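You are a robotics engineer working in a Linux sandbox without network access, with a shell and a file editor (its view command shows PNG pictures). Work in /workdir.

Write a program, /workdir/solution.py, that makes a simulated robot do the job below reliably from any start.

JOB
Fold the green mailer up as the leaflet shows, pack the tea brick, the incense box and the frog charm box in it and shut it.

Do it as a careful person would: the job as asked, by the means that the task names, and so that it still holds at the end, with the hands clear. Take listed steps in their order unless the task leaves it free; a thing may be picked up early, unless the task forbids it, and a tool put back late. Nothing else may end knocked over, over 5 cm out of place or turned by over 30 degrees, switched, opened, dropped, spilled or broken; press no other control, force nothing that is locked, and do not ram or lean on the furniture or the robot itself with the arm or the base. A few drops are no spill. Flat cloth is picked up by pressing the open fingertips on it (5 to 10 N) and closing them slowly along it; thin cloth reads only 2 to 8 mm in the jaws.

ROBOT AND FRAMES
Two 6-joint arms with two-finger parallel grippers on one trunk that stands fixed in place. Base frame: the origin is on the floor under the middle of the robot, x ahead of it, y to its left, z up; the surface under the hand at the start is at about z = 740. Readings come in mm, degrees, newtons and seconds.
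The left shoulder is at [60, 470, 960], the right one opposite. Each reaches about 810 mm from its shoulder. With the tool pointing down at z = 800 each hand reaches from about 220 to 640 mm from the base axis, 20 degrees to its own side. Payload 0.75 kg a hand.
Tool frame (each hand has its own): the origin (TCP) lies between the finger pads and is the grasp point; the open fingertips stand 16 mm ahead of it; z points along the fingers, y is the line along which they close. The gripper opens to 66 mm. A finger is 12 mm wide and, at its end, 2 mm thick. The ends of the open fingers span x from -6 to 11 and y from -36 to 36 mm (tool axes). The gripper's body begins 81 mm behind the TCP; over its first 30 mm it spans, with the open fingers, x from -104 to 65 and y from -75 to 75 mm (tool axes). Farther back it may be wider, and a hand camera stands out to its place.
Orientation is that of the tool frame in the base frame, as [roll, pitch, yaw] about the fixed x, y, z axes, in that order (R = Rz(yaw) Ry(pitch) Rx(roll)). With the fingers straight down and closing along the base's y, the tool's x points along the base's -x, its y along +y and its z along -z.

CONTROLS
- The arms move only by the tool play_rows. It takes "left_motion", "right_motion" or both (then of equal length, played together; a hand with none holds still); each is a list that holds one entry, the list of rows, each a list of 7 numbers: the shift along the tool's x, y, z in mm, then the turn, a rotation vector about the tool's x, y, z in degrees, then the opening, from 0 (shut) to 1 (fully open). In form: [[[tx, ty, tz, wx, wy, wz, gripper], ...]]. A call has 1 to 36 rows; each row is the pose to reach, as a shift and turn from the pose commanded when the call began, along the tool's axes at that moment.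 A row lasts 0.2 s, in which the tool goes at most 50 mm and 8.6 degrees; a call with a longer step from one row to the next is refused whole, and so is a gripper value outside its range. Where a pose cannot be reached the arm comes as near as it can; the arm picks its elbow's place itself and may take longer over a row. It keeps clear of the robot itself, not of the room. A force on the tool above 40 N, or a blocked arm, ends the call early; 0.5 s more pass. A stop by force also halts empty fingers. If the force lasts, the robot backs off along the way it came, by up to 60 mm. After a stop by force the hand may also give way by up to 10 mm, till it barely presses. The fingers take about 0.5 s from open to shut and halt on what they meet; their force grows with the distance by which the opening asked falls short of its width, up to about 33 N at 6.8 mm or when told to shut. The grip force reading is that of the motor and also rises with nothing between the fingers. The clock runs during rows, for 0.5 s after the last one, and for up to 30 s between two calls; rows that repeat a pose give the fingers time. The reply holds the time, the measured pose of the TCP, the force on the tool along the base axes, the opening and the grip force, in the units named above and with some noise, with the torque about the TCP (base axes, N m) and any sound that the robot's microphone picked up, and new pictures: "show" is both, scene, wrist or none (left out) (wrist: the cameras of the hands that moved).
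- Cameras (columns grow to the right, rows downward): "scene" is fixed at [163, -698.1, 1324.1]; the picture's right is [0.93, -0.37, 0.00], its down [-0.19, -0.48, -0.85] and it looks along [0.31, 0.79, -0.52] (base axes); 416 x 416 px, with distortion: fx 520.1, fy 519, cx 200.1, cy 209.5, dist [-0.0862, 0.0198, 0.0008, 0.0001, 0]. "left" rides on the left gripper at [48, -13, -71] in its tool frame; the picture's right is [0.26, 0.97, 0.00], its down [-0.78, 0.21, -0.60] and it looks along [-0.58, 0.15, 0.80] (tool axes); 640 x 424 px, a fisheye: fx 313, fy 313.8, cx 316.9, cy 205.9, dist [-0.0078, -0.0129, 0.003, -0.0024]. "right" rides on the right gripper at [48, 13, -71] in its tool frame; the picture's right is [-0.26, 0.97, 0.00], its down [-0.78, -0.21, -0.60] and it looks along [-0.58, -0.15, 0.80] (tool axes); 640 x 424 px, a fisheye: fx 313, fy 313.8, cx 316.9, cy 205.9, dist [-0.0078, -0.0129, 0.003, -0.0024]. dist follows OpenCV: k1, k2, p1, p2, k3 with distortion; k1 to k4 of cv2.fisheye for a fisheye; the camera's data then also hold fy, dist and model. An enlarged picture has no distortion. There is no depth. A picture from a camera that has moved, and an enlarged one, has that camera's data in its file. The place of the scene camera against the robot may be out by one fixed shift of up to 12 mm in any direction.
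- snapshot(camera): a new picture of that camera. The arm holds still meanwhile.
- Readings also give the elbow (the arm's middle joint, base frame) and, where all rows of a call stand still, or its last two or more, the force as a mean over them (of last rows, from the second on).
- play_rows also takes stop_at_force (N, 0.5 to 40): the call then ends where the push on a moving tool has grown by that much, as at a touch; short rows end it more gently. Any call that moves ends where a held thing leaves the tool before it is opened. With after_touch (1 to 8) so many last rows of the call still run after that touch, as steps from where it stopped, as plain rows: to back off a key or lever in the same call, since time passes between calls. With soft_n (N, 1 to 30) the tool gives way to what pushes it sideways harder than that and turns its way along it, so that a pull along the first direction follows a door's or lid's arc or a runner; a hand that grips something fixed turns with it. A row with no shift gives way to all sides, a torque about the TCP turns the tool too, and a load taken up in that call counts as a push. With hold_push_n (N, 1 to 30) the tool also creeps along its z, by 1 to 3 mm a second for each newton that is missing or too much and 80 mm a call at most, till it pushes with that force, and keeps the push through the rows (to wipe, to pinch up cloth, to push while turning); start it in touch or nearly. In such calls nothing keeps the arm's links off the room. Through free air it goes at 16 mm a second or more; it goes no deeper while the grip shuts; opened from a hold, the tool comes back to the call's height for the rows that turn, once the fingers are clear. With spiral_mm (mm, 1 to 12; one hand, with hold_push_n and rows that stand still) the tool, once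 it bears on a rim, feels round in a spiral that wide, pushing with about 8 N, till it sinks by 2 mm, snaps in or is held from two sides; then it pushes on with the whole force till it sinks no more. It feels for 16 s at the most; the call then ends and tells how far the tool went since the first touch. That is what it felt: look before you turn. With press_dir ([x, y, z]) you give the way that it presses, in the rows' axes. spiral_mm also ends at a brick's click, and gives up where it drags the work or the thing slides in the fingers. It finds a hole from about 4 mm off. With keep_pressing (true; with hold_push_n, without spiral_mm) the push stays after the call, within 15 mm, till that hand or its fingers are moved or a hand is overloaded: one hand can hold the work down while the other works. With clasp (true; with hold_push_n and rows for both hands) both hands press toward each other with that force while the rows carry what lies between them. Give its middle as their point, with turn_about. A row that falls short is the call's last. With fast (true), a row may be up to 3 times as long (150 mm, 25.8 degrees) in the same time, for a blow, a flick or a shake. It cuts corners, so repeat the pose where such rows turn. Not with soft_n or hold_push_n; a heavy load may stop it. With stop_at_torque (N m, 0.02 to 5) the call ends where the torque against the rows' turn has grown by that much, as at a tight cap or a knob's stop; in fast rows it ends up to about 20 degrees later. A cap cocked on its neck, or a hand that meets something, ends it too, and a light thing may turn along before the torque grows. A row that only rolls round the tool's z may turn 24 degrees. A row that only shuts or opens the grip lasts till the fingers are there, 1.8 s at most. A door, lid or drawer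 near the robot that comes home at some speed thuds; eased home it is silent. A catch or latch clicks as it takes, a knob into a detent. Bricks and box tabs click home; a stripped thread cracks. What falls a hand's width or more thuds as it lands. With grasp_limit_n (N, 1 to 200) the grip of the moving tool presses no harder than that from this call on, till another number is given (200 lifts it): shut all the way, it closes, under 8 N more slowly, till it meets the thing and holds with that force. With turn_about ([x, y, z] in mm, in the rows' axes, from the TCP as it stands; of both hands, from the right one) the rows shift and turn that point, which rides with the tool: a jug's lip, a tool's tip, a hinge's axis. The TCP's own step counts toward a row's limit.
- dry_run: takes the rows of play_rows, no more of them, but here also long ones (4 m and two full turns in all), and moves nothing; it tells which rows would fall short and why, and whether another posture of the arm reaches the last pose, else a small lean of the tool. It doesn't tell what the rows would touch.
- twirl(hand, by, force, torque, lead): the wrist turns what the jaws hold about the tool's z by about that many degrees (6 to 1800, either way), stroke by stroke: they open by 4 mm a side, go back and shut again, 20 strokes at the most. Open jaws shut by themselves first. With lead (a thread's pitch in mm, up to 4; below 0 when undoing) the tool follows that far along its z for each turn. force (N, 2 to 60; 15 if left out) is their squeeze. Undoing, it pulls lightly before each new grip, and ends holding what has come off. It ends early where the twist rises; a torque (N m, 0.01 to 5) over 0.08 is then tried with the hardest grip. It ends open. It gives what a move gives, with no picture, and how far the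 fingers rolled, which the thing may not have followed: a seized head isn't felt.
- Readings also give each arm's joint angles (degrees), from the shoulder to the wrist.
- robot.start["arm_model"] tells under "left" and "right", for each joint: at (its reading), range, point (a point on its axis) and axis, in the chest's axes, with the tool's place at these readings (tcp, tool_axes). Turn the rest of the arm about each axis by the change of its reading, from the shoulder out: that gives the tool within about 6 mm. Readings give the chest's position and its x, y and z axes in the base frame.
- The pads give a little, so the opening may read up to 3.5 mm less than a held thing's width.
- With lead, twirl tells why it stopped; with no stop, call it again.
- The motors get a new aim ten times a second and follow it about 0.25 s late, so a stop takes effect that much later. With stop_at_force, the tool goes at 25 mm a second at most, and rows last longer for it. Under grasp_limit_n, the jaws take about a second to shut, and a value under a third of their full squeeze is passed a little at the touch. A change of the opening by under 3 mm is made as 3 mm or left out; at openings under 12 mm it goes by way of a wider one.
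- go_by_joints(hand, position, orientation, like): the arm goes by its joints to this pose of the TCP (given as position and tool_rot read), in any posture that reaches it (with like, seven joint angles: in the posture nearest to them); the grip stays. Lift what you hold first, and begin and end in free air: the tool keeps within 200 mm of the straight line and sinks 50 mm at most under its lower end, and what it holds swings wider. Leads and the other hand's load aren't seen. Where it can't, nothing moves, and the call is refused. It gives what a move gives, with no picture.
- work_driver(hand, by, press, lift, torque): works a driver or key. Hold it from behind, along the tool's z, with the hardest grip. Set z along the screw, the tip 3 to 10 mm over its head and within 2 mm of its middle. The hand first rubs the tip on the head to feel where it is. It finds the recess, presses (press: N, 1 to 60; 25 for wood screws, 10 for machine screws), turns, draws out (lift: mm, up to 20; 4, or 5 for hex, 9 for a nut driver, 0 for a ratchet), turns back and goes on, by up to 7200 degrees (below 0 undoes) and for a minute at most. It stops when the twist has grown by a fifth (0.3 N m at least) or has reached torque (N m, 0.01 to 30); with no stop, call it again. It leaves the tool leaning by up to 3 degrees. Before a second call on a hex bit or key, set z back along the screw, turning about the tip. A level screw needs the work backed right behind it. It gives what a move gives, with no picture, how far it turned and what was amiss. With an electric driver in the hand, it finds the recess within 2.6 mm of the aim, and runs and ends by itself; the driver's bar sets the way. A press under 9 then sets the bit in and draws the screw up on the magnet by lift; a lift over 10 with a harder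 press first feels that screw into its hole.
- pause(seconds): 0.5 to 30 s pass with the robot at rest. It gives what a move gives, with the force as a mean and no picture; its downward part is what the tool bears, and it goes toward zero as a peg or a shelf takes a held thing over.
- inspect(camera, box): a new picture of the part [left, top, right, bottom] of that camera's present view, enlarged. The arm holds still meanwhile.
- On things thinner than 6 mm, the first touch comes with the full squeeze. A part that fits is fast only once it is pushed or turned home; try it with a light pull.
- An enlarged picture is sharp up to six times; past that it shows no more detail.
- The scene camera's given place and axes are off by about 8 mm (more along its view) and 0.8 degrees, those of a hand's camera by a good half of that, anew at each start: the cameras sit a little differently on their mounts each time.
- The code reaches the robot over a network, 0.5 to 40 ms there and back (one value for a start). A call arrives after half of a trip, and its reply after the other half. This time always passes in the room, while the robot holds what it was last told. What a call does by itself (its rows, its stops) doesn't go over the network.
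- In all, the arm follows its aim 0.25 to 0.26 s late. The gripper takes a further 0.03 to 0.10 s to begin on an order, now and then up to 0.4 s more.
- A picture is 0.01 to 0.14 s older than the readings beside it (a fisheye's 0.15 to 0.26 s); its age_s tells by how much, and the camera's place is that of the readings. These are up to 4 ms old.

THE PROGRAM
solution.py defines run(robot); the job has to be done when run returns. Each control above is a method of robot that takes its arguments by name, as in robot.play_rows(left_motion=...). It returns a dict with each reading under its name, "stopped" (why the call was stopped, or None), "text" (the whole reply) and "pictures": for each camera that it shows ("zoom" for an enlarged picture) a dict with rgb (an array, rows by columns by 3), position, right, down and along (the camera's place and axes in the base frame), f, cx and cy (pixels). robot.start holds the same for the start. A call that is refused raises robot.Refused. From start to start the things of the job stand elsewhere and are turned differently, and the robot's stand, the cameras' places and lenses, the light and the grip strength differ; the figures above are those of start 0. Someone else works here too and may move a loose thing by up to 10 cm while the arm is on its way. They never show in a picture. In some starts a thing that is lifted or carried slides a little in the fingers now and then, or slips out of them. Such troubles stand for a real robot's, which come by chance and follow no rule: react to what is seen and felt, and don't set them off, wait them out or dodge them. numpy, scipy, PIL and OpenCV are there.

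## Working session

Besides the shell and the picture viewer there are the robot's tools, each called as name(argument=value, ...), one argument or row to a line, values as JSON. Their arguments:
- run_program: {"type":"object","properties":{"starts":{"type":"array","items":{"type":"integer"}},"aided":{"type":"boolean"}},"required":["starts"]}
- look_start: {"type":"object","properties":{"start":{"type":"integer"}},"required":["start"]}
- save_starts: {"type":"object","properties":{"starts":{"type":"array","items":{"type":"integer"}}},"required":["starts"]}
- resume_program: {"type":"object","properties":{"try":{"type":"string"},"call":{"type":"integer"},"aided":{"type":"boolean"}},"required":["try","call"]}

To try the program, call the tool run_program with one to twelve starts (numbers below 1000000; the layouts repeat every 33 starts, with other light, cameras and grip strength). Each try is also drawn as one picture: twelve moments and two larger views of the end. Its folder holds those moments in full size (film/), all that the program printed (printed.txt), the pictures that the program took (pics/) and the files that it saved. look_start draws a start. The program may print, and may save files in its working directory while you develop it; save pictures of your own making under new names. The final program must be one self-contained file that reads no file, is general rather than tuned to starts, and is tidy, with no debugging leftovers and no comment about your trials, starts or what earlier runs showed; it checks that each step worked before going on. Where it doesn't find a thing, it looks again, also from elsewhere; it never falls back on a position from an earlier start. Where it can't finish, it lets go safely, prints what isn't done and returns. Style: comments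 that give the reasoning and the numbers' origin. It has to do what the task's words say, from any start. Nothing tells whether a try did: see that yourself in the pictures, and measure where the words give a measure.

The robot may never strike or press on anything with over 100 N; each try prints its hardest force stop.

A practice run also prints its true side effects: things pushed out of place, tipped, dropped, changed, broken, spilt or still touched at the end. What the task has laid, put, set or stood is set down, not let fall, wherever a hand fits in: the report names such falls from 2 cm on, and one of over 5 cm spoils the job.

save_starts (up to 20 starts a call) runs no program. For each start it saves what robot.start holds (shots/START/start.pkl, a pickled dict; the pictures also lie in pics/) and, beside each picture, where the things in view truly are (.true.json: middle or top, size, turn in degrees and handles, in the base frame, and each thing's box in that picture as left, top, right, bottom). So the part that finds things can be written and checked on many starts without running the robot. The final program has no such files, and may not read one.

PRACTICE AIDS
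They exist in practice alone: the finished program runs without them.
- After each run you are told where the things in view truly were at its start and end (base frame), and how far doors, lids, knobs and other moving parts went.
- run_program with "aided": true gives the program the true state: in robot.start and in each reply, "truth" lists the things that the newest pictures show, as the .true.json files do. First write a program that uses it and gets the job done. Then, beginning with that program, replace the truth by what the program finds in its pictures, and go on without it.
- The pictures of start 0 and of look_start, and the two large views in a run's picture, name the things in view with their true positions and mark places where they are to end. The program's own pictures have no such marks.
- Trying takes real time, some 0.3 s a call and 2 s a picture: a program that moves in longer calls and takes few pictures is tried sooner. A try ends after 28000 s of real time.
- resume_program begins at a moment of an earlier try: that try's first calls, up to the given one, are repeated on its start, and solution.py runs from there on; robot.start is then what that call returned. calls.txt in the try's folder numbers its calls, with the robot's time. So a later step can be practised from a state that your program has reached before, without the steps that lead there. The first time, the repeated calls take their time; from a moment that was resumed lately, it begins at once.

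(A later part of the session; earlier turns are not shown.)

```bash
cd /workdir/src && cat d_see.py f_job.py mk.sh dry.py; tail -12 ../solution.py | cut -c1-200
```

```text
# ---------------------------------------------------------------------------------------------------------------
# Seeing the mailer

def project(picture, points):
    """Pixels of points given in the base frame."""
    offset = np.atleast_2d(points) - picture['position']
    x, y, z = (offset @ picture[k] for k in ('right', 'down', 'along'))
    k = picture.get('dist')
    if picture.get('model') == 'fisheye':
        radius = np.hypot(x, y) + 1e-9
        angle = np.arctan2(radius, z)
        inner = np.minimum(angle, 1.3) ** 2  # the lens's polynomial means nothing outside the picture
        scale = angle * (1 + inner * (k[0] + inner * (k[1] + inner * (k[2] + inner * k[3])))) / radius
        u, v = x * scale, y * scale
    else:
        u, v = x / np.maximum(z, 1), y / np.maximum(z, 1)
        if k is not None:
            square = np.minimum(u * u + v * v, 1)
            scale = 1 + square * (k[0] + square * k[1])
            u, v = u * scale, v * scale
    return np.c_[picture['f'] * u + picture['cx'], picture.get('fy', picture['f']) * v + picture['cy']]


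def developed(picture):
    """The picture with two more layers: how green and how bright each pixel is."""
    rgb = cv2.GaussianBlur(picture['rgb'].astype(np.float32), (0, 0), .7) + 6
    return dict(picture, green=2 * rgb[..., 1] / (rgb[..., 0] + rgb[..., 2]) - 1, bright=rgb.mean(2))


def sample(layer, pixels, outside=-1.):
    pixels = pixels.astype(np.float32)
    rows = pixels.reshape(-1, 1, 2) if pixels.ndim == 2 else pixels
    found = cv2.remap(layer, rows[..., 0], rows[..., 1], cv2.INTER_LINEAR, borderValue=outside)
    return found.reshape(pixels.shape[:-1])


def shifted(picture, change):
    spin = turn(change[3:])
    return dict(picture, position=picture['position'] + change[:3],
                **{k: spin @ picture[k] for k in ('right', 'down', 'along')})


def search_blank(pictures, cell=4):
    """The flat blank's rough place: the best match of its shape with the green seen on the table."""
    x, y = np.meshgrid(np.arange(-200, 960, cell), np.arange(-640, 640, cell), indexing='ij')
    ground = np.stack([x, y, np.full(x.shape, TABLE + CARD)], -1).reshape(-1, 3)
    votes = np.zeros(x.shape, np.float32)
    for picture in pictures:
        pixels = project(picture, ground).reshape(*x.shape, 2)
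        green, bright = sample(picture['green'], pixels), sample(picture['bright'], pixels)
        votes += np.where(green > .25, 1, np.where(bright > 90, -1, 0))  # the dark arms tell nothing
    votes = np.clip(votes / 2, -1, 1)
    half, best = 320 // cell, (-1e9,)
    for yaw in range(-180, 180, 3):
        shape = np.zeros((2 * half + 1,) * 2, np.float32)
        for panel in PANELS.values():
            cv2.fillPoly(shape, [np.int32((panel[3] @ rz(yaw).T)[:, 1::-1] / cell + half + .5)], 1)
        shape = 2 * shape - cv2.dilate(shape, np.ones((13, 13)))
        _, score, _, (column, row) = cv2.minMaxLoc(cv2.matchTemplate(votes, shape, cv2.TM_CCORR) / np.abs(shape).sum())
        best = max(best, (score, x[row + half, 0], y[0, column + half], yaw))
    return Mailer(*map(float, best[1:])), best[0]


def edge_samples(outline, spacing=3):
    """Points along a panel's edges, and the edges' directions."""
    found = []
    for a, b in zip(outline, np.roll(outline, -1, 0)):
        length = norm(b - a)
        if length > 6:
            along = (b - a) / length
            found += [(a + s * along, along) for s in np.linspace(2, length - 2, int(length / spacing))]
    return np.array(found)


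PANEL_EDGES = {name: edge_samples(panel[3]) for name, panel in PANELS.items()}


def skyline(picture, mailer):
    """Where the model's green meets the background: panels, points on the flat blank, pixels, outward normals."""
    mask = np.zeros(picture['green'].shape, np.float32)
    names, flat, pixels, normals = [], [], [], []
    placed = mailer.placements()
    for name in PANELS:
        axes, shift = placed[name]
        face = UP * CARD / 2 * np.sign((picture['position'] - shift) @ axes[:, 2] - CARD / 2)
        points, along = PANEL_EDGES[name][:, 0] + face, PANEL_EDGES[name][:, 1]
        at, ahead, outside = (project(picture, (points + step) @ axes.T + shift)
                              for step in (0, along, np.cross(along, UP)))
        cv2.fillPoly(mask, [np.int32(at * 8)], 1, shift=3)
        normal = (ahead - at)[:, ::-1] * [1, -1]
        normal *= (np.sign(((outside - at) * normal).sum(1)) / (np.linalg.norm(normal, axis=1) + 1e-9))[:, None]
        names += [list(PANELS).index(name)] * len(at)
        flat.append(points), pixels.append(at), normals.append(normal)
    flat, pixels, normals = map(np.vstack, (flat, pixels, normals))
    across = sample(mask, pixels[:, None] + normals[:, None] * vec(-4, 2.5, 5, 8)[:, None])
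    keep = (across[:, 0] > .5) & (np.abs(across[:, 1:]).max(1) < .1)
    return np.array(names)[keep], flat[keep], pixels[keep], normals[keep]


def match_skyline(picture, mailer, span):
    """Pairs points of the model's skyline with the nearest step from green to table within `span` pixels."""
    names, flat, pixels, normals = skyline(picture, mailer)
    is_green = picture['green'] > .25
    if not len(names) or is_green.sum() < 200:
        return names[:0], flat[:0], pixels[:0], normals[:0]
    level, light = np.median(picture['green'][is_green]), np.median(picture['bright'][is_green])
    walk = np.arange(-span - 3, span + 3.1, .5)
    line = pixels[:, None] + normals[:, None] * walk[:, None]
    green, bright = sample(picture['green'], line) / level, sample(picture['bright'], line) / light
    # Half the card's greenness marks the edge; 3 pixels on it must be neither green nor the dark of a hand.
    step = ((green[:, 6:-7] > .5) & (green[:, 7:-6] <= .5) & (green[:, :-13] > .7) & (green[:, 13:] < .3)
            & (bright[:, 13:] > .8))
    nearest = np.where(step, np.abs(walk[6:-7]), 1e9).argmin(1)
    rows = np.arange(len(names))
    before, after = green[rows, nearest + 6], green[rows, nearest + 7]
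    found = pixels + normals * (walk[nearest + 6] + .5 * (before - .5) / np.maximum(before - after, 1e-6))[:, None]
    keep = step.any(1)
    return names[keep], flat[keep], found[keep], normals[keep]


def edge_misses(picture, mailer, matches):
    names, flat, found, normals = matches
    placed = mailer.placements()
    axes, shift = (np.array([placed[name][k] for name in PANELS])[names] for k in (0, 1))
    return ((project(picture, np.einsum('nij,nj->ni', axes, flat) + shift) - found) * normals).sum(1)


def robust_fit(misses, first, span):
    return least_squares(misses, first, loss='soft_l1' if span > 8 else 'cauchy', f_scale=max(.7, span / 6))


def fit_camera(picture, mailer, spans):
    """The picture with its camera moved so that the model lies on the blank, or None if it won't."""
    change = np.zeros(6)
    for span in spans:
        matches = match_skyline(shifted(picture, change), mailer, span)
        if len(matches[0]) < 80:
            return None
        fit = robust_fit(lambda c: np.r_[edge_misses(shifted(picture, c), mailer, matches), c[:3] / 30, c[3:] / 8],
                         change, span)
        change = fit.x
    return shifted(picture, change) if np.median(np.abs(fit.fun)) < .4 else None


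def fit_arms(views, mailer):
    """Finds the arms' errors and the blank's place from views (arm, joints, picture); returns the place and how
    many views of the worse arm agree with it."""
    arms = list({arm.name: arm for arm, _, _ in views}.values())
    # How large each error may be: the wrist sags most, and the foot is tied loosely since only the gap between
    # the two arms matters.
    spread = np.tile([.5, .5, .5, 1.5, 3, .5, 8, 3, 2, 3, 3, 3, .5, .5, .5], len(arms))
    for spans in ((40, 25, 15, 8, 5, 3), (20, 10, 5, 3, 3)):
        fitted = [(arm, q, picture, fit_camera(arm.camera(picture, q), mailer, spans)) for arm, q, picture in views]
        fitted = [view for view in fitted if view[3]]

        def misses(values):
            errors = dict(zip(arms, values[3:].reshape(-1, 15)))
            spin, origin = rz(values[2] - mailer.yaw), vec(*values[:2], TABLE)
            found = []
            for arm, q, picture, seen in fitted:
                camera = arm.camera(picture, q, errors[arm])
                found += [camera['position'] - origin - spin @ (seen['position'] - mailer.origin),
                          120 * sum(np.cross(spin @ seen[k], camera[k]) for k in ('right', 'down', 'along'))]
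            return np.r_[np.ravel(found), values[3:] / spread]

        first = np.r_[mailer.x, mailer.y, mailer.yaw, np.ravel([arm.errors for arm in arms])]
        fit = least_squares(misses, first, loss='soft_l1')
        for arm, errors in zip(arms, fit.x[3:].reshape(-1, 15)):
            arm.errors = errors
        mailer = Mailer(*fit.x[:3])
    agree = np.abs(fit.fun[:6 * len(fitted)]).reshape(-1, 6).max(1) < 4
    return mailer, min(sum(ok and view[0] is arm for ok, view in zip(agree, fitted)) for arm in arms)


# ---------------------------------------------------------------------------------------------------------------
# The job

class Job(Hands):
    # Joints from which a hand sees the blank. They differ as much as they can, so that the views tell the
    # errors of the arm's joints apart from those of the camera's mount.
    SURVEY = [(45, 5, 100, 0, 65, -20), (69, 39, 59, -36, 85, -112), (39, 54, 42, 9, 90, -144), (26, 30, 98, 51, 77, -43),
              (28, 1, 142, 70, 54, -42), (38, 21, 128, 149, 30, 75), (74, 45, 58, -13, 85, 76), (60, 5, 95, 0, 75, 40)]

    def survey(self):
        """Looks at the flat blank from many postures, which places it and calibrates both arms against it."""
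        for arm in self.arms.values():
            self.anchor(arm)
        self.park(self.arms[-1])
        for _ in range(3):
            views = []
            for arm in self.arms.values():
                for q in self.SURVEY:
                    self.swing(arm, vec(*q), 1)
                    views.append(self.photo(arm))
                self.park(arm)
            mailer, _ = search_blank([arm.camera(picture, q) for arm, q, picture in views])
            mailer, agreeing = fit_arms(views, mailer)
            if agreeing >= 6:
                self.mailer = mailer
                return views
        raise Trouble('the flat mailer was not found')


#!/bin/bash
# mk.sh trial.py  (ST=run/name embeds the marked states of those runs);  mk.sh alone builds the final program
cd /workdir/src; cat [a-y]_*.py > ../solution.py
if [ -n "$1" ]; then
  if [ -n "$ST" ]; then python3 - >> ../solution.py <<PY
import glob,sys,os
run,name='$ST'.split('/'); F=[f for r in run.split(',') for f in sorted(glob.glob(f'/workdir/runs/{r}*/state_{name}.pkl'))]
print('STATE=',[open(f,'rb').read() for f in F])
for f in F: d=os.path.dirname(f); print(os.path.basename(d),[l.strip() for l in open(d+'/marks.txt') if l.split()[0]==name],file=sys.stderr)
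PY
  fi
  cat z_dev.py "$@" >> ../solution.py
fi
python3 -m py_compile ../solution.py
# dry.py trial.py : runs a trial without the robot, printing margins per move
import pickle,glob,sys,time,os
open('/workdir/tmp/all.py','w').write(''.join(open(f).read() for f in sorted(glob.glob('/workdir/src/[a-y]_*.py'))+['/workdir/src/z_dev.py']+sys.argv[1:2]))
exec(compile(open('/workdir/tmp/all.py').read(),'/workdir/tmp/all.py','exec'))
class Fake: start=pickle.load(open('/workdir/shots/14/start.pkl','rb'))
class Dry(Dev):
    def __init__(s):
        super().__init__(Fake); s.mailer=Mailer(*eval(os.environ.get("M","350,0,-45"))); s.acc={}
        for a in s.arms.values(): a.goal=a.q=a.sent=s.PARK.copy()
    def call(s,c,**k):
        for a in s.arms.values(): a.q=a.goal.copy()
        return {'stopped':None,'text':''}
    def play(s,tr,**o):
        for a,rows in tr.items():
            o=s.arms[-a.sign]; O=hand_points(*o.pose(o.goal),o.grip); C=s.standing()
            for q,g,_ in rows:
                p,R=a.pose(q); P=hand_points(p,R,g)
                v=[a.ease(q),deck_distance(P),hand_distance(p,R,g,O) if len(tr)==1 else 60,P[-len(BODY_POINTS):,2].min()-TABLE]
                s.acc[a.name]=np.minimum(s.acc.get(a.name,[999]*4),v)
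        super().play(tr)
    def show(s,tag='',**k):
        if tag: print(f'{tag:10s}',*[f"{h} ease/deck/hand/table {v.round().astype(int)}" for h,v in s.acc.items()]); s.acc={}
    def cheat(s): pass
    def peek(s,t): pass
    def mark(s,n): pass
    def tie(s): pass
    def survey(s): pass
    def report(s,*w): w[0] in("pin","look") and print("  ",*w)
t=time.time(); trial(Dry()); print('cpu %.0f'%(time.time()-t))
    except Exception as e:
        print('FAIL',b.n,repr(e)[:200],[f'{f.name}:{f.lineno}' for f in traceback.extract_tb(e.__traceback__)][1:7])
        if b.mailer: b.show('ERR')
    finally: b.save()
FRONT=Flap(['front'],'front',(-117.8,45)); FRONT2=Flap(['front'],'front',(-117.8,-55)); BACK=Flap(['back'],'tuck',(TUCK_END,-35),{'lid':9,'tuck':7})
TUCKF=Flap(['tuck'],'tuck',(TUCK_END,20))
def trial(b):
    b.face(1)
    b.scoop(FRONT,45,[(22,35)],10); b.face(-1)
    b.scoop(TUCKF,55,[(170,0),(150,-10)],10); b.mark('scooped')
    b.push_over(BACK,163,[(0,-145),(0,-152)],range(0,360,45),[(105,135,165),(35,10,0),(16,125,165),(0,0,0)]); b.mark('back')
    b.push_over(FRONT2,163,[(0,-145),(10,-152)],(90,-90),[(60,110,135,165),(8,18,28,35),(14,14,14,14),(1,.45,.45,.45)]); b.mark('front')
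```

resume_program(
  try="039_start22",
  call=79,
  aided=true,
)

```text
start 22: the program ran to its end; ended at 360 s after 79 calls; force stops 0; side effects: post box flap is still touched; post box left side is still touched; picture: runs/042_start22/film.png
truly, at the start (base frame, mm): green mailer middle [340.0, 6.0, 741.0], turned -85.0 degrees; tea brick middle [444.0, 275.0, 748.0], turned 142.0 degrees; green mailer inside top [344.0, 7.0, 743.0], turned -85.0 degrees; incense box middle [358.0, -316.0, 748.0], turned 128.0 degrees; frog charm box middle [476.0, -252.0, 748.0], turned 73.0 degrees; green mailer left back ear middle [413.0, 120.0, 741.0], turned to 0.0 degrees (shut 90.0, open 0.0); green mailer left outer wall middle [329.0, 128.0, 741.0], turned to -0.0 degrees (shut 90.0, open 0.0); green mailer left wall top middle [326.0, 164.0, 741.0], turned to -0.0 degrees (shut 90.0, open 0.0); green mailer left inner wall middle [323.0, 200.0, 741.0], turned to -0.0 degrees (shut 90.0, open 0.0); green mailer left lid wing middle [496.0, 122.0, 741.0], turned to 0.0 degrees (shut 90.0, open 0.0); green mailer back wall middle [424.0, 14.0, 741.0], turned to -0.0 degrees (shut 90.0, open 0.0); green mailer left front ear middle [248.0, 106.0, 741.0], turned to -0.0 degrees (shut 90.0, open 0.0); green mailer lid middle [506.0, 21.0, 741.0], turned to -0.0 degrees (shut 90.0, open 0.0); green mailer front wall middle [257.0, -1.0, 741.0], turned to 0.0 degrees (shut 90.0, open 0.0); green mailer right inner wall middle [358.0, -188.0, 741.0], turned to -0.0 degrees (shut 90.0, open 0.0); green mailer tuck flap middle [584.0, 28.0, 741.0], turned to -0.0 degrees (shut 90.0, open 0.0)
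truly, at the end (base frame, mm): green mailer middle [351.0, 4.0, 742.0], turned -135.0 degrees; tea brick middle [444.0, 275.0, 748.0], turned 142.0 degrees; green mailer inside top [354.0, 1.0, 743.0], turned -135.0 degrees; incense box middle [358.0, -316.0, 748.0], turned 128.0 degrees; frog charm box middle [476.0, -252.0, 748.0], turned 73.0 degrees; green mailer left wall top middle [463.0, 116.0, 741.0], turned to 0.5 degrees (shut 90.0, open 0.0); green mailer left outer wall middle [437.0, 90.0, 741.0], turned to -0.0 degrees (shut 90.0, open 0.0); green mailer left inner wall middle [488.0, 142.0, 742.0], turned to -0.0 degrees (shut 90.0, open 0.0); green mailer tuck flap middle [298.0, 56.0, 837.0], turned to -5.7 degrees (shut 90.0, open 0.0); green mailer left back ear middle [462.0, 44.0, 774.0], turned to -1.1 degrees (shut 90.0, open 0.0); green mailer left lid wing middle [424.0, 74.0, 818.0], turned to 0.1 degrees (shut 90.0, open 0.0); green mailer lid middle [352.0, 3.0, 818.0], turned to 77.8 degrees (shut 90.0, open 0.0); green mailer left front ear middle [368.0, 138.0, 742.0], turned to 0.2 degrees (shut 90.0, open 0.0); green mailer front wall middle [292.0, 63.0, 742.0], turned to 0.0 degrees (shut 90.0, open 0.0); green mailer back wall middle [386.0, -32.0, 775.0], turned to 90.5 degrees (shut 90.0, open 0.0); green mailer right lid wing middle [281.0, -70.0, 818.0], turned to 0.0 degrees (shut 90.0, open 0.0)
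truly, parts that move: green mailer left back ear turns from 90 (shut) to 0 (open) degrees: 0 at the start, -7.1 to 0.1 on the way, -1.1 at the end; green mailer left outer wall turns from 90 (shut) to 0 (open) degrees: -0 at the start, -0 to -0 on the way, -0 at the end; green mailer left wall top turns from 90 (shut) to 0 (open) degrees: -0 at the start, -0 to 0.5 on the way, 0.5 at the end; green mailer left inner wall turns from 90 (shut) to 0 (open) degrees: -0 at the start, -0 to -0 on the way, -0 at the end; green mailer left lid wing turns from 90 (shut) to 0 (open) degrees: 0 at the start, 0 to 0.1 on the way, 0.1 at the end; green mailer back wall turns from 90 (shut) to 0 (open) degrees: -0 at the start, -0 to 140.1 on the way, 90.5 at the end; green mailer left front ear turns from 90 (shut) to 0 (open) degrees: -0 at the start, -0 to 0.2 on the way, 0.2 at the end; green mailer lid turns from 90 (shut) to 0 (open) degrees: -0 at the start, -0 to 123.5 on the way, 77.8 at the end
   pin (22, 35) [-0.5  0.3 -0.8]
   press [ 0.  2. 27.]
   press [ 1. -1.  2.]
down at -92.3 44.3 5.3 miss -0.1 -0.1 0.1 F 1 -1 2 gap 65.8 0.0 | o 0.4 -0.3 -0.6 F -1 -1 28 | m 349.8 4.2 -43.9 0.0 
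loaded at -91.6 44.6 5.4 miss 0.6 0.2 0.2 F -11 1 0 gap 50.2 4.2 | o 0.5 -0.3 -0.6 F 4 5 26 | m 349.8 4.2 -43.9 0.0 
up at -63.2 47.1 62.3 miss 9.3 2.7 9.5 F -3 0 0 gap 0.0 19.3 | o 0.4 -0.5 -0.6 F 3 5 27 | m 349.8 4.2 -43.9 0.0 
rest own -0,-1,1 oth 0,-0,-1 m 350 4 -44 0 | 
   pin (150, -10) [ 0.7  0.  -0.7]
   press [ 3.  1. 24.]
   press [-3.  5.  2.]
down at 252.8 17.8 6.8 miss 0.4 -0.1 0.0 F -3 5 2 gap 65.9 0.0 | o -0.1 -0.2 -0.7 F 0 -0 26 | m 351.7 2.8 -44.0 0.0 
loaded at 250.0 17.4 6.7 miss -2.4 -0.5 -0.0 F 10 1 1 gap 56.2 4.4 | o -0.2 -0.0 -0.7 F -5 1 28 | m 351.7 2.8 -44.0 0.0 
up at 226.0 22.7 54.6 miss 0.3 4.8 -3.5 F 10 4 4 gap 55.8 3.6 | o -0.2 -0.2 -0.7 F -3 1 26 | m 351.7 3.3 -44.1 0.0 tuck=50.9
rest own 1,-2,2 oth -0,-0,-1 m 352 3 -44 0 | tuck=21
   look (180, 24)
   pin (0, -145) [ 0.3  0.6 -0.7]
   press [ 4. -1. 21.]
half at 77.7 -34.5 206.4 miss 1.2 0.5 4.2 F 0 2 1 gap 0.0 24.5 | o -0.2 -0.0 -0.4 F 2 -0 20 | m 350.7 5.4 -44.9 0.0 back=68.2 lid=12.3 tuck=33.9
over at -34.2 -39.6 29.8 miss -21.7 -4.6 23.8 F -5 10 10 gap 0.0 25.6 | o -0.3 -0.1 -0.5 F 3 -0 19 | m 351.0 5.3 -44.7 0.0 back=118.6 lid=96.0 tuck=-33.9 BE+=-1.1
pushed own -22,-5,24 oth -0,-0,-0 m 351 5 -45 0 | back=119 lid=96 tuck=-34
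rest own 1,1,2 oth -0,-0,-0 m 351 5 -45 0 | back=80 lid=61 tuck=-6
   look (90, -24)
   pin (0, -145) [ 0.3  0.5 -0.8]
   press [ 4. -0. 27.]
half at -44.9 -56.4 57.3 miss 0.5 -1.4 3.0 F 1 3 1 gap 60.7 0.6 | o -0.0 -0.1 -0.4 F 3 1 26 | m 350.9 3.9 -45.0 0.0 back=96.5 lid=93.8 tuck=-3.9 BE+=-1.1
over at 4.2 -59.0 41.1 miss -8.1 -4.0 14.2 F -7 -4 9 gap 28.9 0.8 | o 0.0 -0.2 -0.4 F 3 -1 26 | m 350.9 3.9 -45.0 0.0 back=90.8 lid=123.5 tuck=-25.8 BE+=-1.1
pushed own -8,-4,14 oth 0,-0,-0 m 351 4 -45 0 | back=91 lid=124 tuck=-26
rest own 0,-1,5 oth -0,-0,-0 m 351 4 -45 0 | back=90 lid=78 tuck=-6
```

View /workdir/runs/042_start22/film.png

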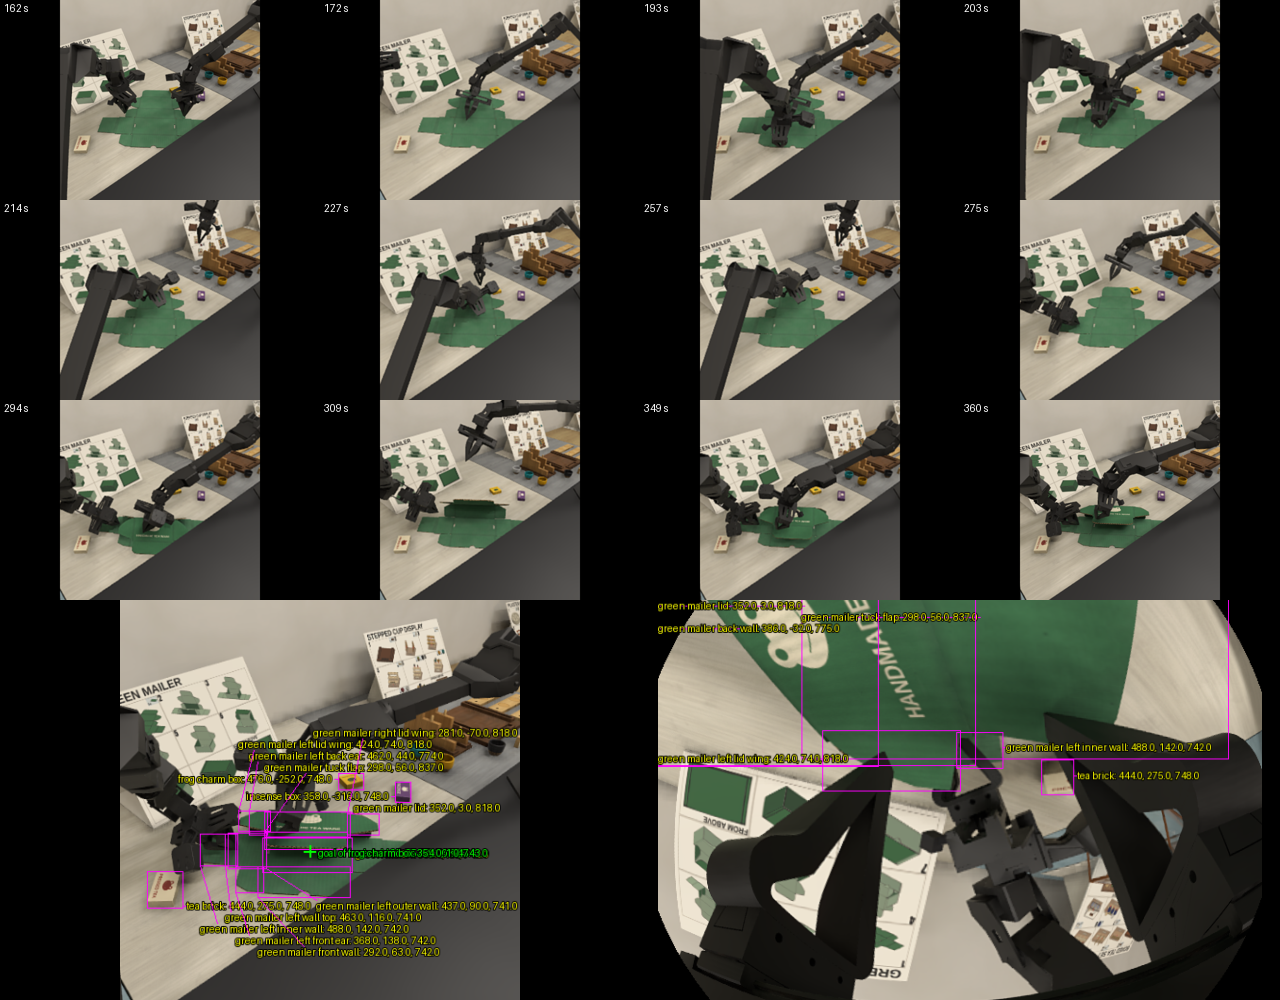

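```bash
cd /workdir/src
python3 - <<'E'
s=open('g_fold.py').read()
a=s.index("    def push_over("); b=s.index("    def peek(")
s=s[:a]+'''    def cam(self, flap, stance, angles, leans, depth, grip):
        """Poses that take a raised flap through the angles by its edge. `leans` pairs angles with the hand's lean."""
        poses = [self.behind(flap, stance, a, np.interp(a, *leans), depth, grip) for a in angles]
        start = poses[0].moved(10 * flap.way)
        return [start.moved(50 * UP), start, *poses]

    def arc(self, flap, stance, keys, grip=0):
        """Poses of a fingertip on a flap's outer face, through keys of distance from the crease, angle and lean."""
        crease = PANELS[flap.creases[0]][2]
        hinge = vec(*flap.edge, CARD / 2) * (1 - np.abs(flap.way)) + crease * flap.way
        keys = np.array(keys, float)
        keys = [keys[0]] + [a + k * (b - a) for a, b in zip(keys, keys[1:]) for k in steps(0, 1, 5 / max(abs(b - a)[1], 5))]
        return [finger_at(hinge + radius * flap.along(angle) + 2.5 * flap.along(angle - 90), flap.tool(stance, lean),
                          -flap.way, grip) for radius, angle, lean in keys]

    def push_over(self, flap, top, hold, looks, stroke_for):
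        """Bends a flap over to `top` with the stroke, in the stance that suits it best."""
        strokes = {stance: stroke_for(stance) for stance in itertools.product(looks, (0, 12, -12, 24, -24))}
        stance = self.choose(self.own, {stance: sum(parts, []) for stance, parts in strokes.items()})
        parts = strokes[stance]
        self.report('look', stance)
        if hold:
            shapes = [dict.fromkeys(flap.creases, a / len(flap.creases)) for a in steps(0, top + 6, 15)]
            self.pin(hold, sum(parts, []), shapes)
        self.locate()
        self.approach(self.own, sum(parts, []))
        for part in parts:
            self.go(self.own, *part, speed=12)
            self.peek('part')
        self.bent(flap, top)

    def raise_back(self, top):
        flap = Flap(['back'], 'tuck', (TUCK_END, -35), {'lid': 9, 'tuck': 7})
        over = [(56, 72, 58), (56, 100, 35), (56, 135, 10), (56, top, 0)]

        def stroke(stance):
            lift = self.cam(flap, stance, [0, *steps(0, 10, 2), *steps(10, 62, 4)], [(0, 30, 62), (35, 42, 56)], 16, 0)
            back = self.arc(flap, stance, over[::-1] + [(56, 62, 62)])
            return [lift, self.arc(flap, stance, [(165, 72, 58), (110, 72, 58), over[0]]), self.arc(flap, stance, over),
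                    back + [back[-1].moved(vec(50, 0, 30))]]
        self.push_over(flap, top, [(0, -145), (0, -152)], (0, 30, -30), stroke)

    def raise_front(self, top):
        flap = Flap(['front'], 'front', (-117.8, -55))
        first = self.fold('front') - 10

        def stroke(stance):
            leans = [(60, 110, 135, 165), (12, 18, 28, 35)]
            lift = self.cam(flap, stance, [first, *steps(first, first + 12, 2), *steps(first + 12, 100, 4)], leans, 14, 1)
            over = [(54, 104, 18), (54, 135, 28), (54, top, 35)]
            back = self.arc(flap, stance, over[::-1] + [(54, 65, 18)], .45)
            return [lift, self.arc(flap, stance, over, .45), back + [back[-1].moved(60 * UP)]]
        self.push_over(flap, top, [(0, -145), (10, -152)], (90, -90), stroke)

'''+s[b:]
s=s.replace("        self.pin(hold, stroke)\n","        self.pin(hold, stroke, force=28)\n")
s=s.replace("holder.push + .5 * preload * way","holder.push + .6 * preload * way")
open('g_fold.py','w').write(s)
E
cat > t2.py <<'E'
FRONT=Flap(['front'],'front',(-117.8,45)); TUCKF=Flap(['tuck'],'tuck',(TUCK_END,20))
def trial(b):
    b.face(1)
    b.scoop(FRONT,45,[(22,35)],16); b.face(-1)
    b.scoop(TUCKF,55,[(170,0),(150,-10)],14); b.mark('scooped')
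    b.raise_back(163); b.mark('back')
    b.raise_front(163); b.mark('front')
E
python3 dry.py t2.py && ST=039/slid ./mk.sh t2.py
```

```text
   pin (22, 35) [-0.5  0.3 -0.8]
rest       left ease/deck/hand/table [36 28 36 80] right ease/deck/hand/table [ 33 153  39  31]
   pin (150, -10) [ 0.7  0.  -0.7]
rest       right ease/deck/hand/table [ 32 153  23  31] left ease/deck/hand/table [22 90 36 14]
   look (30, 24)
   pin (0, -145) [ 0.3  0.6 -0.7]
rest       left ease/deck/hand/table [  2 150  12  14] right ease/deck/hand/table [ 25  86  24 -13]
   look (90, -24)
   pin (0, -145) [ 0.3  0.5 -0.8]
rest       left ease/deck/hand/table [  1 177  50  14] right ease/deck/hand/table [24 31 26 33]
cpu 8039_start22 ['slid 79']
```

```bash
cd /workdir/src && python3 - <<'E'
s=open('g_fold.py').read()
old=s[s.index("        def room(stroke):"):s.index("        return max(strokes, key=lambda stance")]
new='''        def room(stroke):
            ease, rows = self.rehearse(arm, stroke)
            hands = [hand_points(*arm.pose(q), grip) for q, grip, _ in (rows or [])[::2]]
            return min([ease] + [min(deck_distance(points) + 5, points[-len(BODY_POINTS):, 2].min() - TABLE + 10)
                                 for points in hands])
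'''
s=s.replace(old,new).replace("the arm most room at its joints and from the deck","the arm most room at its joints and from deck and table")
s=s.replace("(0, 30, -30), stroke)","(0, 20, -20, 45, -45, 90, -90), stroke)")
open('g_fold.py','w').write(s)
E
python3 dry.py t2.py && ST=039/slid ./mk.sh t2.py
```

```text
   pin (22, 35) [-0.5  0.3 -0.8]
rest       left ease/deck/hand/table [36 28 36 80] right ease/deck/hand/table [ 33 153  39  31]
   pin (150, -10) [ 0.7  0.  -0.7]
rest       right ease/deck/hand/table [ 32 153  23  31] left ease/deck/hand/table [22 90 36 14]
   look (-90, 24)
   pin (0, -145) [ 0.3  0.6 -0.7]
rest       left ease/deck/hand/table [  2 150  12  14] right ease/deck/hand/table [24 92 24 13]
   look (90, -24)
   pin (0, -145) [ 0.3  0.5 -0.8]
rest       left ease/deck/hand/table [  1 177  50  14] right ease/deck/hand/table [24 31 26 40]
cpu 9039_start22 ['slid 79']
```

resume_program(
  try="039_start22",
  call=79,
  aided=true,
)

```text
start 22: the program ran to its end; ended at 360 s after 81 calls; force stops 0; side effects: post box left side is still touched; picture: runs/043_start22/film.png
truly, at the start (base frame, mm): green mailer middle [340.0, 6.0, 741.0], turned -85.0 degrees; tea brick middle [444.0, 275.0, 748.0], turned 142.0 degrees; green mailer inside top [344.0, 7.0, 743.0], turned -85.0 degrees; incense box middle [358.0, -316.0, 748.0], turned 128.0 degrees; frog charm box middle [476.0, -252.0, 748.0], turned 73.0 degrees; green mailer left back ear middle [413.0, 120.0, 741.0], turned to 0.0 degrees (shut 90.0, open 0.0); green mailer left outer wall middle [329.0, 128.0, 741.0], turned to -0.0 degrees (shut 90.0, open 0.0); green mailer left wall top middle [326.0, 164.0, 741.0], turned to -0.0 degrees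 (shut 90.0, open 0.0); green mailer left inner wall middle [323.0, 200.0, 741.0], turned to -0.0 degrees (shut 90.0, open 0.0); green mailer left lid wing middle [496.0, 122.0, 741.0], turned to 0.0 degrees (shut 90.0, open 0.0); green mailer back wall middle [424.0, 14.0, 741.0], turned to -0.0 degrees (shut 90.0, open 0.0); green mailer left front ear middle [248.0, 106.0, 741.0], turned to -0.0 degrees (shut 90.0, open 0.0); green mailer lid middle [506.0, 21.0, 741.0], turned to -0.0 degrees (shut 90.0, open 0.0); green mailer front wall middle [257.0, -1.0, 741.0], turned to 0.0 degrees (shut 90.0, open 0.0); green mailer right inner wall middle [358.0, -188.0, 741.0], turned to -0.0 degrees (shut 90.0, open 0.0); green mailer tuck flap middle [584.0, 28.0, 741.0], turned to -0.0 degrees (shut 90.0, open 0.0)
truly, at the end (base frame, mm): green mailer middle [353.0, 3.0, 742.0], turned -135.0 degrees; tea brick middle [444.0, 275.0, 748.0], turned 142.0 degrees; green mailer inside top [356.0, 0.0, 743.0], turned -135.0 degrees; incense box middle [358.0, -316.0, 748.0], turned 128.0 degrees; frog charm box middle [476.0, -252.0, 748.0], turned 73.0 degrees; green mailer left wall top middle [465.0, 115.0, 741.0], turned to 0.6 degrees (shut 90.0, open 0.0); green mailer left outer wall middle [439.0, 89.0, 741.0], turned to -0.0 degrees (shut 90.0, open 0.0); green mailer left inner wall middle [490.0, 141.0, 742.0], turned to -0.0 degrees (shut 90.0, open 0.0); green mailer left front ear middle [370.0, 137.0, 742.0], turned to 0.3 degrees (shut 90.0, open 0.0); green mailer left back ear middle [487.0, 20.0, 742.0], turned to 0.1 degrees (shut 90.0, open 0.0); green mailer front wall middle [293.0, 62.0, 742.0], turned to 0.6 degrees (shut 90.0, open 0.0);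 green mailer back wall middle [412.0, -57.0, 742.0], turned to 1.2 degrees (shut 90.0, open 0.0); green mailer left lid wing middle [542.0, -42.0, 744.0], turned to 0.0 degrees (shut 90.0, open 0.0); green mailer right front ear middle [219.0, -15.0, 742.0], turned to 0.0 degrees (shut 90.0, open 0.0); green mailer right outer wall middle [266.0, -83.0, 742.0], turned to -0.0 degrees (shut 90.0, open 0.0); green mailer lid middle [470.0, -115.0, 744.0], turned to 0.6 degrees (shut 90.0, open 0.0)
truly, parts that move: green mailer left back ear turns from 90 (shut) to 0 (open) degrees: 0 at the start, 0 to 0.1 on the way, 0.1 at the end; green mailer left outer wall turns from 90 (shut) to 0 (open) degrees: -0 at the start, -0 to -0 on the way, -0 at the end; green mailer left wall top turns from 90 (shut) to 0 (open) degrees: -0 at the start, -0 to 0.6 on the way, 0.6 at the end; green mailer left inner wall turns from 90 (shut) to 0 (open) degrees: -0 at the start, -0 to -0 on the way, -0 at the end; green mailer left lid wing turns from 90 (shut) to 0 (open) degrees: 0 at the start, 0 to 0.2 on the way, 0 at the end; green mailer back wall turns from 90 (shut) to 0 (open) degrees: -0 at the start, -0 to 1.4 on the way, 1.2 at the end; green mailer left front ear turns from 90 (shut) to 0 (open) degrees: -0 at the start, -0 to 0.3 on the way, 0.3 at the end; green mailer lid turns from 90 (shut) to 0 (open) degrees: -0 at the start, -0 to 0.7 on the way, 0.6 at the end
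   pin (22, 35) [-0.5  0.3 -0.8]
   press [ 0.  1. 30.]
   press [-0. -0.  2.]
down at -92.2 44.8 5.3 miss -0.1 -0.1 0.0 F -0 -0 2 gap 65.8 0.0 | o 0.6 -0.4 -1.0 F -0 1 31 | m 350.2 4.2 -43.9 0.0 
loaded at -90.5 45.9 5.5 miss 1.6 1.0 0.2 F -15 1 -0 gap 52.3 6.7 | o 0.6 -0.6 -1.1 F 10 4 29 | m 350.2 4.2 -43.9 0.0 
up at -57.4 49.1 65.9 miss 15.0 4.2 13.0 F -4 1 -0 gap 14.3 0.2 | o 0.3 -0.7 -1.1 F 10 5 29 | m 350.2 4.0 -43.7 0.0 
rest own -0,-1,1 oth 0,-1,-1 m 350 4 -44 0 | 
   pin (150, -10) [ 0.7  0.  -0.7]
   press [ 3.  0. 29.]
   press [0. 0. 1.]
down at 253.1 18.4 6.3 miss 0.3 -0.4 -0.2 F 0 0 1 gap 65.9 0.1 | o -0.3 -0.5 -0.5 F 4 0 30 | m 351.4 2.8 -44.0 0.0 
loaded at 249.6 17.8 5.9 miss -3.2 -1.0 -0.6 F 14 -3 -1 gap 57.1 6.7 | o -0.3 -0.4 -0.5 F -7 1 31 | m 351.4 2.8 -44.0 0.0 
up at 209.6 16.2 64.7 miss -16.5 -2.6 6.9 F 7 4 8 gap 41.9 2.3 | o -0.4 -0.3 -0.6 F -3 1 29 | m 352.0 3.8 -44.5 0.0 tuck=76.1
rest own 2,-1,3 oth -1,-0,-0 m 352 4 -44 0 | tuck=35
   look (-90, 24)
   pin (0, -145) [ 0.3  0.6 -0.7]
   press [-0.  0. 25.]
part at 92.2 -35.8 202.7 miss -0.7 -0.8 2.7 F 0 -2 -1 gap 0.0 24.6 | o -0.2 -0.1 -0.5 F -1 -0 29 | m 352.0 4.0 -44.5 0.0 back=1.3 lid=0.7 tuck=35.3 T+=0.6
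part at 69.5 -34.7 53.8 miss -0.7 0.3 -0.2 F 1 -4 -1 gap 0.0 25.0 | o -0.2 -0.2 -0.5 F -0 -1 28 | m 352.0 4.0 -44.5 0.0 back=1.3 lid=0.7 tuck=35.3 T+=0.6
part at -1.7 -32.9 18.0 miss 0.6 2.1 -2.2 F 1 4 -1 gap 0.0 24.8 | o -0.2 -0.2 -0.5 F -1 -1 28 | m 352.0 4.0 -44.5 0.0 back=1.3 lid=0.7 T+=0.6
part at 130.4 -35.9 80.9 miss 1.4 -0.9 1.2 F 0 -1 0 gap 0.0 25.2 | o -0.2 -0.2 -0.5 F -1 -0 28 | m 352.0 4.0 -44.5 0.0 back=1.3 lid=0.7 tuck=35.3 T+=0.6
rest own 1,-1,1 oth -0,-0,-1 m 352 4 -45 0 | tuck=35
   look (90, -24)
   pin (0, -145) [ 0.3  0.5 -0.8]
   press [ 4. -1. 26.]
part at -9.9 -55.4 65.1 miss 1.2 -0.4 1.3 F -2 -6 -0 gap 65.8 0.1 | o 0.0 -0.1 -0.3 F 3 -0 26 | m 352.6 2.8 -45.1 0.0 front=0.6 back=1.2 T+=0.6
part at 13.7 -51.6 21.8 miss 1.1 3.4 -6.4 F -4 -7 -2 gap 30.2 0.0 | o -0.1 -0.2 -0.3 F 2 -0 25 | m 352.6 2.8 -45.1 0.0 front=0.6 back=1.2 lid=0.6 T+=0.6
part at -62.1 -54.7 117.1 miss -0.6 0.3 3.1 F -4 -6 0 gap 30.2 0.1 | o -0.1 -0.2 -0.3 F 3 -0 25 | m 352.6 2.8 -45.1 0.0 front=0.6 back=1.2 lid=0.6 T+=0.6
rest own -1,0,3 oth -0,-0,-0 m 353 3 -45 0 |
```

```bash
cd /workdir && for r in 035 040 041; do echo == $r; grep -E "gap|press" runs/${r}_start22/printed.txt | cut -c1-170 | head -14; done; cat tmp/dump.py; ls runs/043_start22 | head -30
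```

```text
== 035
   press [ 0.  0. 22.]
== 040
   press [ 1. -2. 24.]
   press [ 3.  1. 28.]
   press [ 3. -0. 20.]
   press [ 3. -0. 26.]
== 041
   press [-0.  3. 26.]
   press [ 3. -2.  4.]
down at -93.3 45.1 5.0 miss -0.1 0.1 0.0 F 3 -2 4 gap 65.9 0.0 | o 0.4 -0.1 -0.5 F -1 1 28 | m 350.2 4.2 -43.9 0.0 
shut at -95.0 45.2 4.8 miss -1.9 0.2 -0.2 F -8 -0 2 gap 43.0 4.6 | o 0.7 -0.1 -0.5 F 0 1 29 | m 350.2 4.2 -43.9 0.0 
loaded at -97.3 44.4 4.0 miss -4.2 -0.7 -1.0 F -15 -1 2 gap 37.4 7.1 | o 1.0 -0.2 -0.6 F 7 2 28 | m 350.4 4.0 -43.9 0.0 
up at -97.2 44.1 7.7 miss -4.4 -0.9 -4.8 F -10 -1 -3 gap 37.4 6.2 | o 0.9 -0.3 -0.7 F 7 1 29 | m 350.4 4.0 -43.9 0.0 front=3.3
up at -78.5 45.2 39.0 miss 9.1 0.2 7.2 F -2 1 -2 gap 11.4 0.0 | o 0.8 -0.2 -0.6 F 6 2 29 | m 350.4 4.0 -43.9 0.0 front=1.0
up at -64.5 46.5 59.2 miss 8.9 1.5 6.6 F 3 -1 -1 gap 0.0 0.1 | o 0.8 -0.2 -0.6 F 7 1 28 | m 350.4 4.0 -43.9 0.0 front=1.0
   press [ 2.  1. 26.]
   press [ 0. -1.  2.]
down at 254.6 -35.8 8.5 miss 0.1 0.2 -0.3 F 0 -1 2 gap 65.9 0.0 | o -0.3 -0.5 -1.1 F 1 1 30 | m 350.7 3.4 -44.0 0.0 front=1.0
shut at 255.0 -34.0 8.0 miss 0.5 2.1 -0.8 F 5 2 1 gap 45.7 4.0 | o -0.5 -0.4 -1.1 F -1 0 30 | m 350.4 3.9 -44.1 0.0 front=1.0
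loaded at 261.4 -32.7 7.9 miss 6.9 3.3 -0.8 F 7 2 0 gap 31.4 4.0 | o -0.9 -0.4 -1.2 F -4 0 28 | m 349.9 3.9 -44.1 0.0 front=1.0
up at 252.9 -33.8 65.5 miss 5.6 2.2 0.3 F 7 -0 1 gap 31.2 2.5 | o -0.9 -0.5 -1.2 F -2 0 28 | m 349.8 4.0 -44.2 0.0 front=1.0 back=7.1 lid=9.9 tuck=4.5
import sys
exec(open('/workdir/dev/env2.py').read())
L=load(sys.argv[1]); a0,a1=int(sys.argv[2]),int(sys.argv[3])
st=pickle.load(open('/workdir/shots/14/start.pkl','rb')); A={1:Arm(st,'left'),-1:Arm(st,'right')}
for d in L:
    if not a0<=d['n']<=a1: continue
    if d['control']!='play_rows':
        T=[t for t in d.get('truth') or [] if t['name']=='green mailer']
        print(d['n'],d['control'],*[(t['centre'],t['yaw']+90) for t in T]); continue
    m=Mailer(*d['mailer']); F=rz(m.yaw)@np.diag([1,d['side'],1]); o=[]
    for k in(d['side'],-d['side']):
        s=d['arm'][k]; f=lambda q:(lambda p,R:F.T@(p+R@TIP-m.origin))(*A[k].pose(q,s['errors']))
        o.append(f"{f(s['goal']).round().astype(int)} miss {f(s['q'])-f(s['goal'])} gap {s['gap']:.0f} F {(F.T@d[A[k].name+'_wrist_force']).round().astype(int)}")
    print(d['n'],'%.0f'%d['time'],' | '.join(o))
calls.txt
film
film.png
log.pkl
marks.txt
pics
printed.txt
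solution.py
state_back.pkl
state_front.pkl
state_scooped.pkl
v04_rest.png
v05_rest.png
v06_rest.png
v07_rest.png
```

```bash
cd /workdir/src && cat >> z_dev.py <<'E'
def zoom(s,arm,P,mm,tag):
    pic=s.photo(arm)[2]; cam=arm.camera(pic,arm.q); B=s.mailer.origin+s.frame@vec(*P); uv=project(cam,B)[0]; r=mm*cam['f']/norm(B-cam['position'])
    out=s.call('inspect',camera=arm.name,box=[int(x) for x in(max(0,uv[0]-r),max(0,uv[1]-r),min(640,uv[0]+r),min(424,uv[1]+r))])
    s.k+=1; Image.fromarray(out['pictures']['zoom']['rgb']).save(f'v{s.k:02d}_{tag}.png')
Dev.zoom=zoom
E
cat > t3.py <<'E'
FRONT=Flap(['front'],'front',(-117.8,45))
def trial(s):
    s.face(1); flap=FRONT; arm=s.own; way=flap.way; preload=14
    rise=lambda a: s.rim(flap,a,1.5)-s.rim(flap,0,1.5)
    beside=vec(*flap.edge,0)+8*way
    path=[60*UP,NONE,rise(22),rise(45),rise(45)+40*UP]
    strokes={st:[finger_at(beside+p,flap.tool(st,8),-way) for p in path] for st in itertools.product((90,-90),(0,12,-12,24,-24))}
    st=s.choose(arm,strokes); print(st); stroke=strokes[st]
    s.pin([(22,35)],stroke,force=28); s.locate(); s.approach(arm,stroke); s.mark('above')
    s.go(arm,stroke[1].moved(12*UP),speed=10); s.go(arm,stroke[1].moved(-UP),speed=2); s.press(arm,5); s.peek('down'); s.zoom(arm,(-118,45,2),20,'down')
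    holder,start=s.aim(s.other),s.aim(arm).moved(grip=0)
    s.go(s.other,holder.moved(push=holder.push+.6*preload*way))
    s.go(arm,*[start.moved(push=-4*UP-preload*way*k) for k in(.3,.6,.9,1,1,1)],grasp_limit_n=.6*preload); s.peek('loaded'); s.zoom(arm,(-118,45,2),20,'loaded')
    for a in (1,3,5,7,9,11,13,16,20):
        s.go(arm,start.moved(rise(a),push=-preload*way)); s.peek(a); s.zoom(arm,(-118,45,s.where(arm).at[2]-4),20,f'a{a}')
        if arm.gap<30: break
E
ST=039/slid ./mk.sh t3.py; cat ../dev/v.sh
```

```text
#!/bin/bash
# v.sh cols width pattern : sheet of the newest run's saved views
d=$(ls -d /workdir/runs/* | tail -1); [ -n "$RUN" ] && d=$(ls -d /workdir/runs/$RUN*|tail -1); cols=$1; w=$2; shift 2
f=""; for p in "$@"; do f="$f $(ls $d/$p)"; done
python3 /workdir/dev/sheet.py $cols $w $f039_start22 ['slid 79']
```

resume_program(
  try="039_start22",
  call=79,
  aided=true,
)

```text
start 22: the program ran to its end; ended at 205 s after 47 calls; force stops 0; side effects: post box is still touched; picture: runs/044_start22/film.png
truly, at the start (base frame, mm): green mailer middle [340.0, 6.0, 741.0], turned -85.0 degrees; tea brick middle [444.0, 275.0, 748.0], turned 142.0 degrees; green mailer inside top [344.0, 7.0, 743.0], turned -85.0 degrees; incense box middle [358.0, -316.0, 748.0], turned 128.0 degrees; frog charm box middle [476.0, -252.0, 748.0], turned 73.0 degrees; green mailer left back ear middle [413.0, 120.0, 741.0], turned to 0.0 degrees (shut 90.0, open 0.0); green mailer left outer wall middle [329.0, 128.0, 741.0], turned to -0.0 degrees (shut 90.0, open 0.0); green mailer left wall top middle [326.0, 164.0, 741.0], turned to -0.0 degrees (shut 90.0, open 0.0); green mailer left inner wall middle [323.0, 200.0, 741.0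], turned to -0.0 degrees (shut 90.0, open 0.0); green mailer left lid wing middle [496.0, 122.0, 741.0], turned to 0.0 degrees (shut 90.0, open 0.0); green mailer back wall middle [424.0, 14.0, 741.0], turned to -0.0 degrees (shut 90.0, open 0.0); green mailer left front ear middle [248.0, 106.0, 741.0], turned to -0.0 degrees (shut 90.0, open 0.0); green mailer lid middle [506.0, 21.0, 741.0], turned to -0.0 degrees (shut 90.0, open 0.0); green mailer front wall middle [257.0, -1.0, 741.0], turned to 0.0 degrees (shut 90.0, open 0.0); green mailer right inner wall middle [358.0, -188.0, 741.0], turned to -0.0 degrees (shut 90.0, open 0.0); green mailer tuck flap middle [584.0, 28.0, 741.0], turned to -0.0 degrees (shut 90.0, open 0.0)
truly, at the end (base frame, mm): green mailer middle [350.0, 4.0, 741.0], turned -134.0 degrees; tea brick middle [444.0, 275.0, 748.0], turned 142.0 degrees; green mailer inside top [353.0, 2.0, 743.0], turned -134.0 degrees; incense box middle [358.0, -316.0, 748.0], turned 128.0 degrees; frog charm box middle [476.0, -252.0, 748.0], turned 73.0 degrees; green mailer front wall middle [290.0, 62.0, 742.0], turned to 0.0 degrees (shut 90.0, open 0.0); green mailer back wall middle [411.0, -54.0, 741.0], turned to 0.0 degrees (shut 90.0, open 0.0); green mailer left front ear middle [365.0, 139.0, 742.0], turned to 0.0 degrees (shut 90.0, open 0.0); green mailer left back ear middle [484.0, 24.0, 742.0], turned to 0.0 degrees (shut 90.0, open 0.0); green mailer left outer wall middle [435.0, 92.0, 741.0], turned to 0.0 degrees (shut 90.0, open 0.0); green mailer left wall top middle [460.0, 119.0, 742.0], turned to 0.2 degrees (shut 90.0, open 0.0); green mailer lid middle [470.0, -111.0, 742.0], turned to -0.0 degrees (shut 90.0, open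 0.0); green mailer right back ear middle [335.0, -130.0, 742.0], turned to 0.0 degrees (shut 90.0, open 0.0); green mailer left lid wing middle [540.0, -37.0, 742.0], turned to 0.0 degrees (shut 90.0, open 0.0); green mailer right front ear middle [216.0, -16.0, 742.0], turned to 0.0 degrees (shut 90.0, open 0.0); green mailer right outer wall middle [266.0, -84.0, 742.0], turned to 0.0 degrees (shut 90.0, open 0.0)
truly, parts that move: green mailer left back ear turns from 90 (shut) to 0 (open) degrees: 0 at the start, 0 to 0 on the way, 0 at the end; green mailer left outer wall turns from 90 (shut) to 0 (open) degrees: -0 at the start, -0 to -0 on the way, 0 at the end; green mailer left wall top turns from 90 (shut) to 0 (open) degrees: -0 at the start, -0 to 0.2 on the way, 0.2 at the end; green mailer left inner wall turns from 90 (shut) to 0 (open) degrees: -0 at the start, -0 to -0 on the way, -0 at the end; green mailer left lid wing turns from 90 (shut) to 0 (open) degrees: 0 at the start, 0 to 0 on the way, 0 at the end; green mailer back wall turns from 90 (shut) to 0 (open) degrees: -0 at the start, -0 to -0 on the way, 0 at the end; green mailer left front ear turns from 90 (shut) to 0 (open) degrees: -0 at the start, -0 to -0 on the way, 0 at the end; green mailer lid turns from 90 (shut) to 0 (open) degrees: -0 at the start, -0 to -0 on the way, -0 at the end
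(90, 0)
   pin (22, 35) [-0.5  0.3 -0.8]
   press [ 0.  4. 31.]
   press [-0.  1.  1.]
down at -93.5 44.9 5.3 miss -0.4 0.4 0.0 F -0 1 1 gap 65.9 0.1 | o 0.3 -0.3 -0.9 F 1 3 30 | m 350.2 4.2 -43.9 0.0 
loaded at -91.9 45.7 5.6 miss 1.2 1.2 0.4 F -11 0 1 gap 49.7 6.0 | o 0.3 -0.5 -0.9 F 7 2 28 | m 350.2 4.2 -43.9 0.0 
1 at -92.0 45.6 5.8 miss 1.1 1.2 -0.6 F -10 -1 -2 gap 49.6 6.2 | o 0.4 -0.5 -0.9 F 8 2 28 | m 350.2 4.2 -43.9 0.0 front=0.6
3 at -92.4 45.8 6.5 miss 0.6 1.3 -2.3 F -9 -1 -1 gap 48.4 6.5 | o 0.4 -0.5 -0.9 F 8 3 29 | m 350.2 4.2 -43.9 0.0 front=1.2
5 at -92.9 45.6 7.7 miss -0.0 1.2 -3.4 F -12 1 -2 gap 46.8 6.8 | o 0.4 -0.4 -1.0 F 9 2 28 | m 350.2 4.2 -43.9 0.0 front=2.7
7 at -92.7 45.7 9.3 miss -0.1 1.2 -4.2 F -14 1 -1 gap 47.0 6.8 | o 0.4 -0.4 -1.0 F 8 2 28 | m 350.2 4.2 -43.9 0.0 front=4.0
9 at -92.6 45.5 12.5 miss -0.4 1.1 -3.3 F -11 -0 -3 gap 46.8 6.7 | o 0.4 -0.5 -0.9 F 8 3 28 | m 350.2 4.2 -43.9 0.0 front=6.7
11 at -81.6 44.2 26.5 miss 10.3 -0.2 8.4 F -2 0 -1 gap 36.6 0.1 | o 0.2 -0.5 -0.9 F 8 2 29 | m 350.2 4.2 -43.9 0.0 
13 at -79.5 45.1 31.6 miss 11.9 0.7 11.3 F 1 -1 -0 gap 12.6 0.0 | o 0.2 -0.5 -0.9 F 7 3 28 | m 350.0 4.2 -43.9 0.0
```

```bash
cd /workdir && dev/v.sh 5 300 'v*'
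```

```text
(no output)
```

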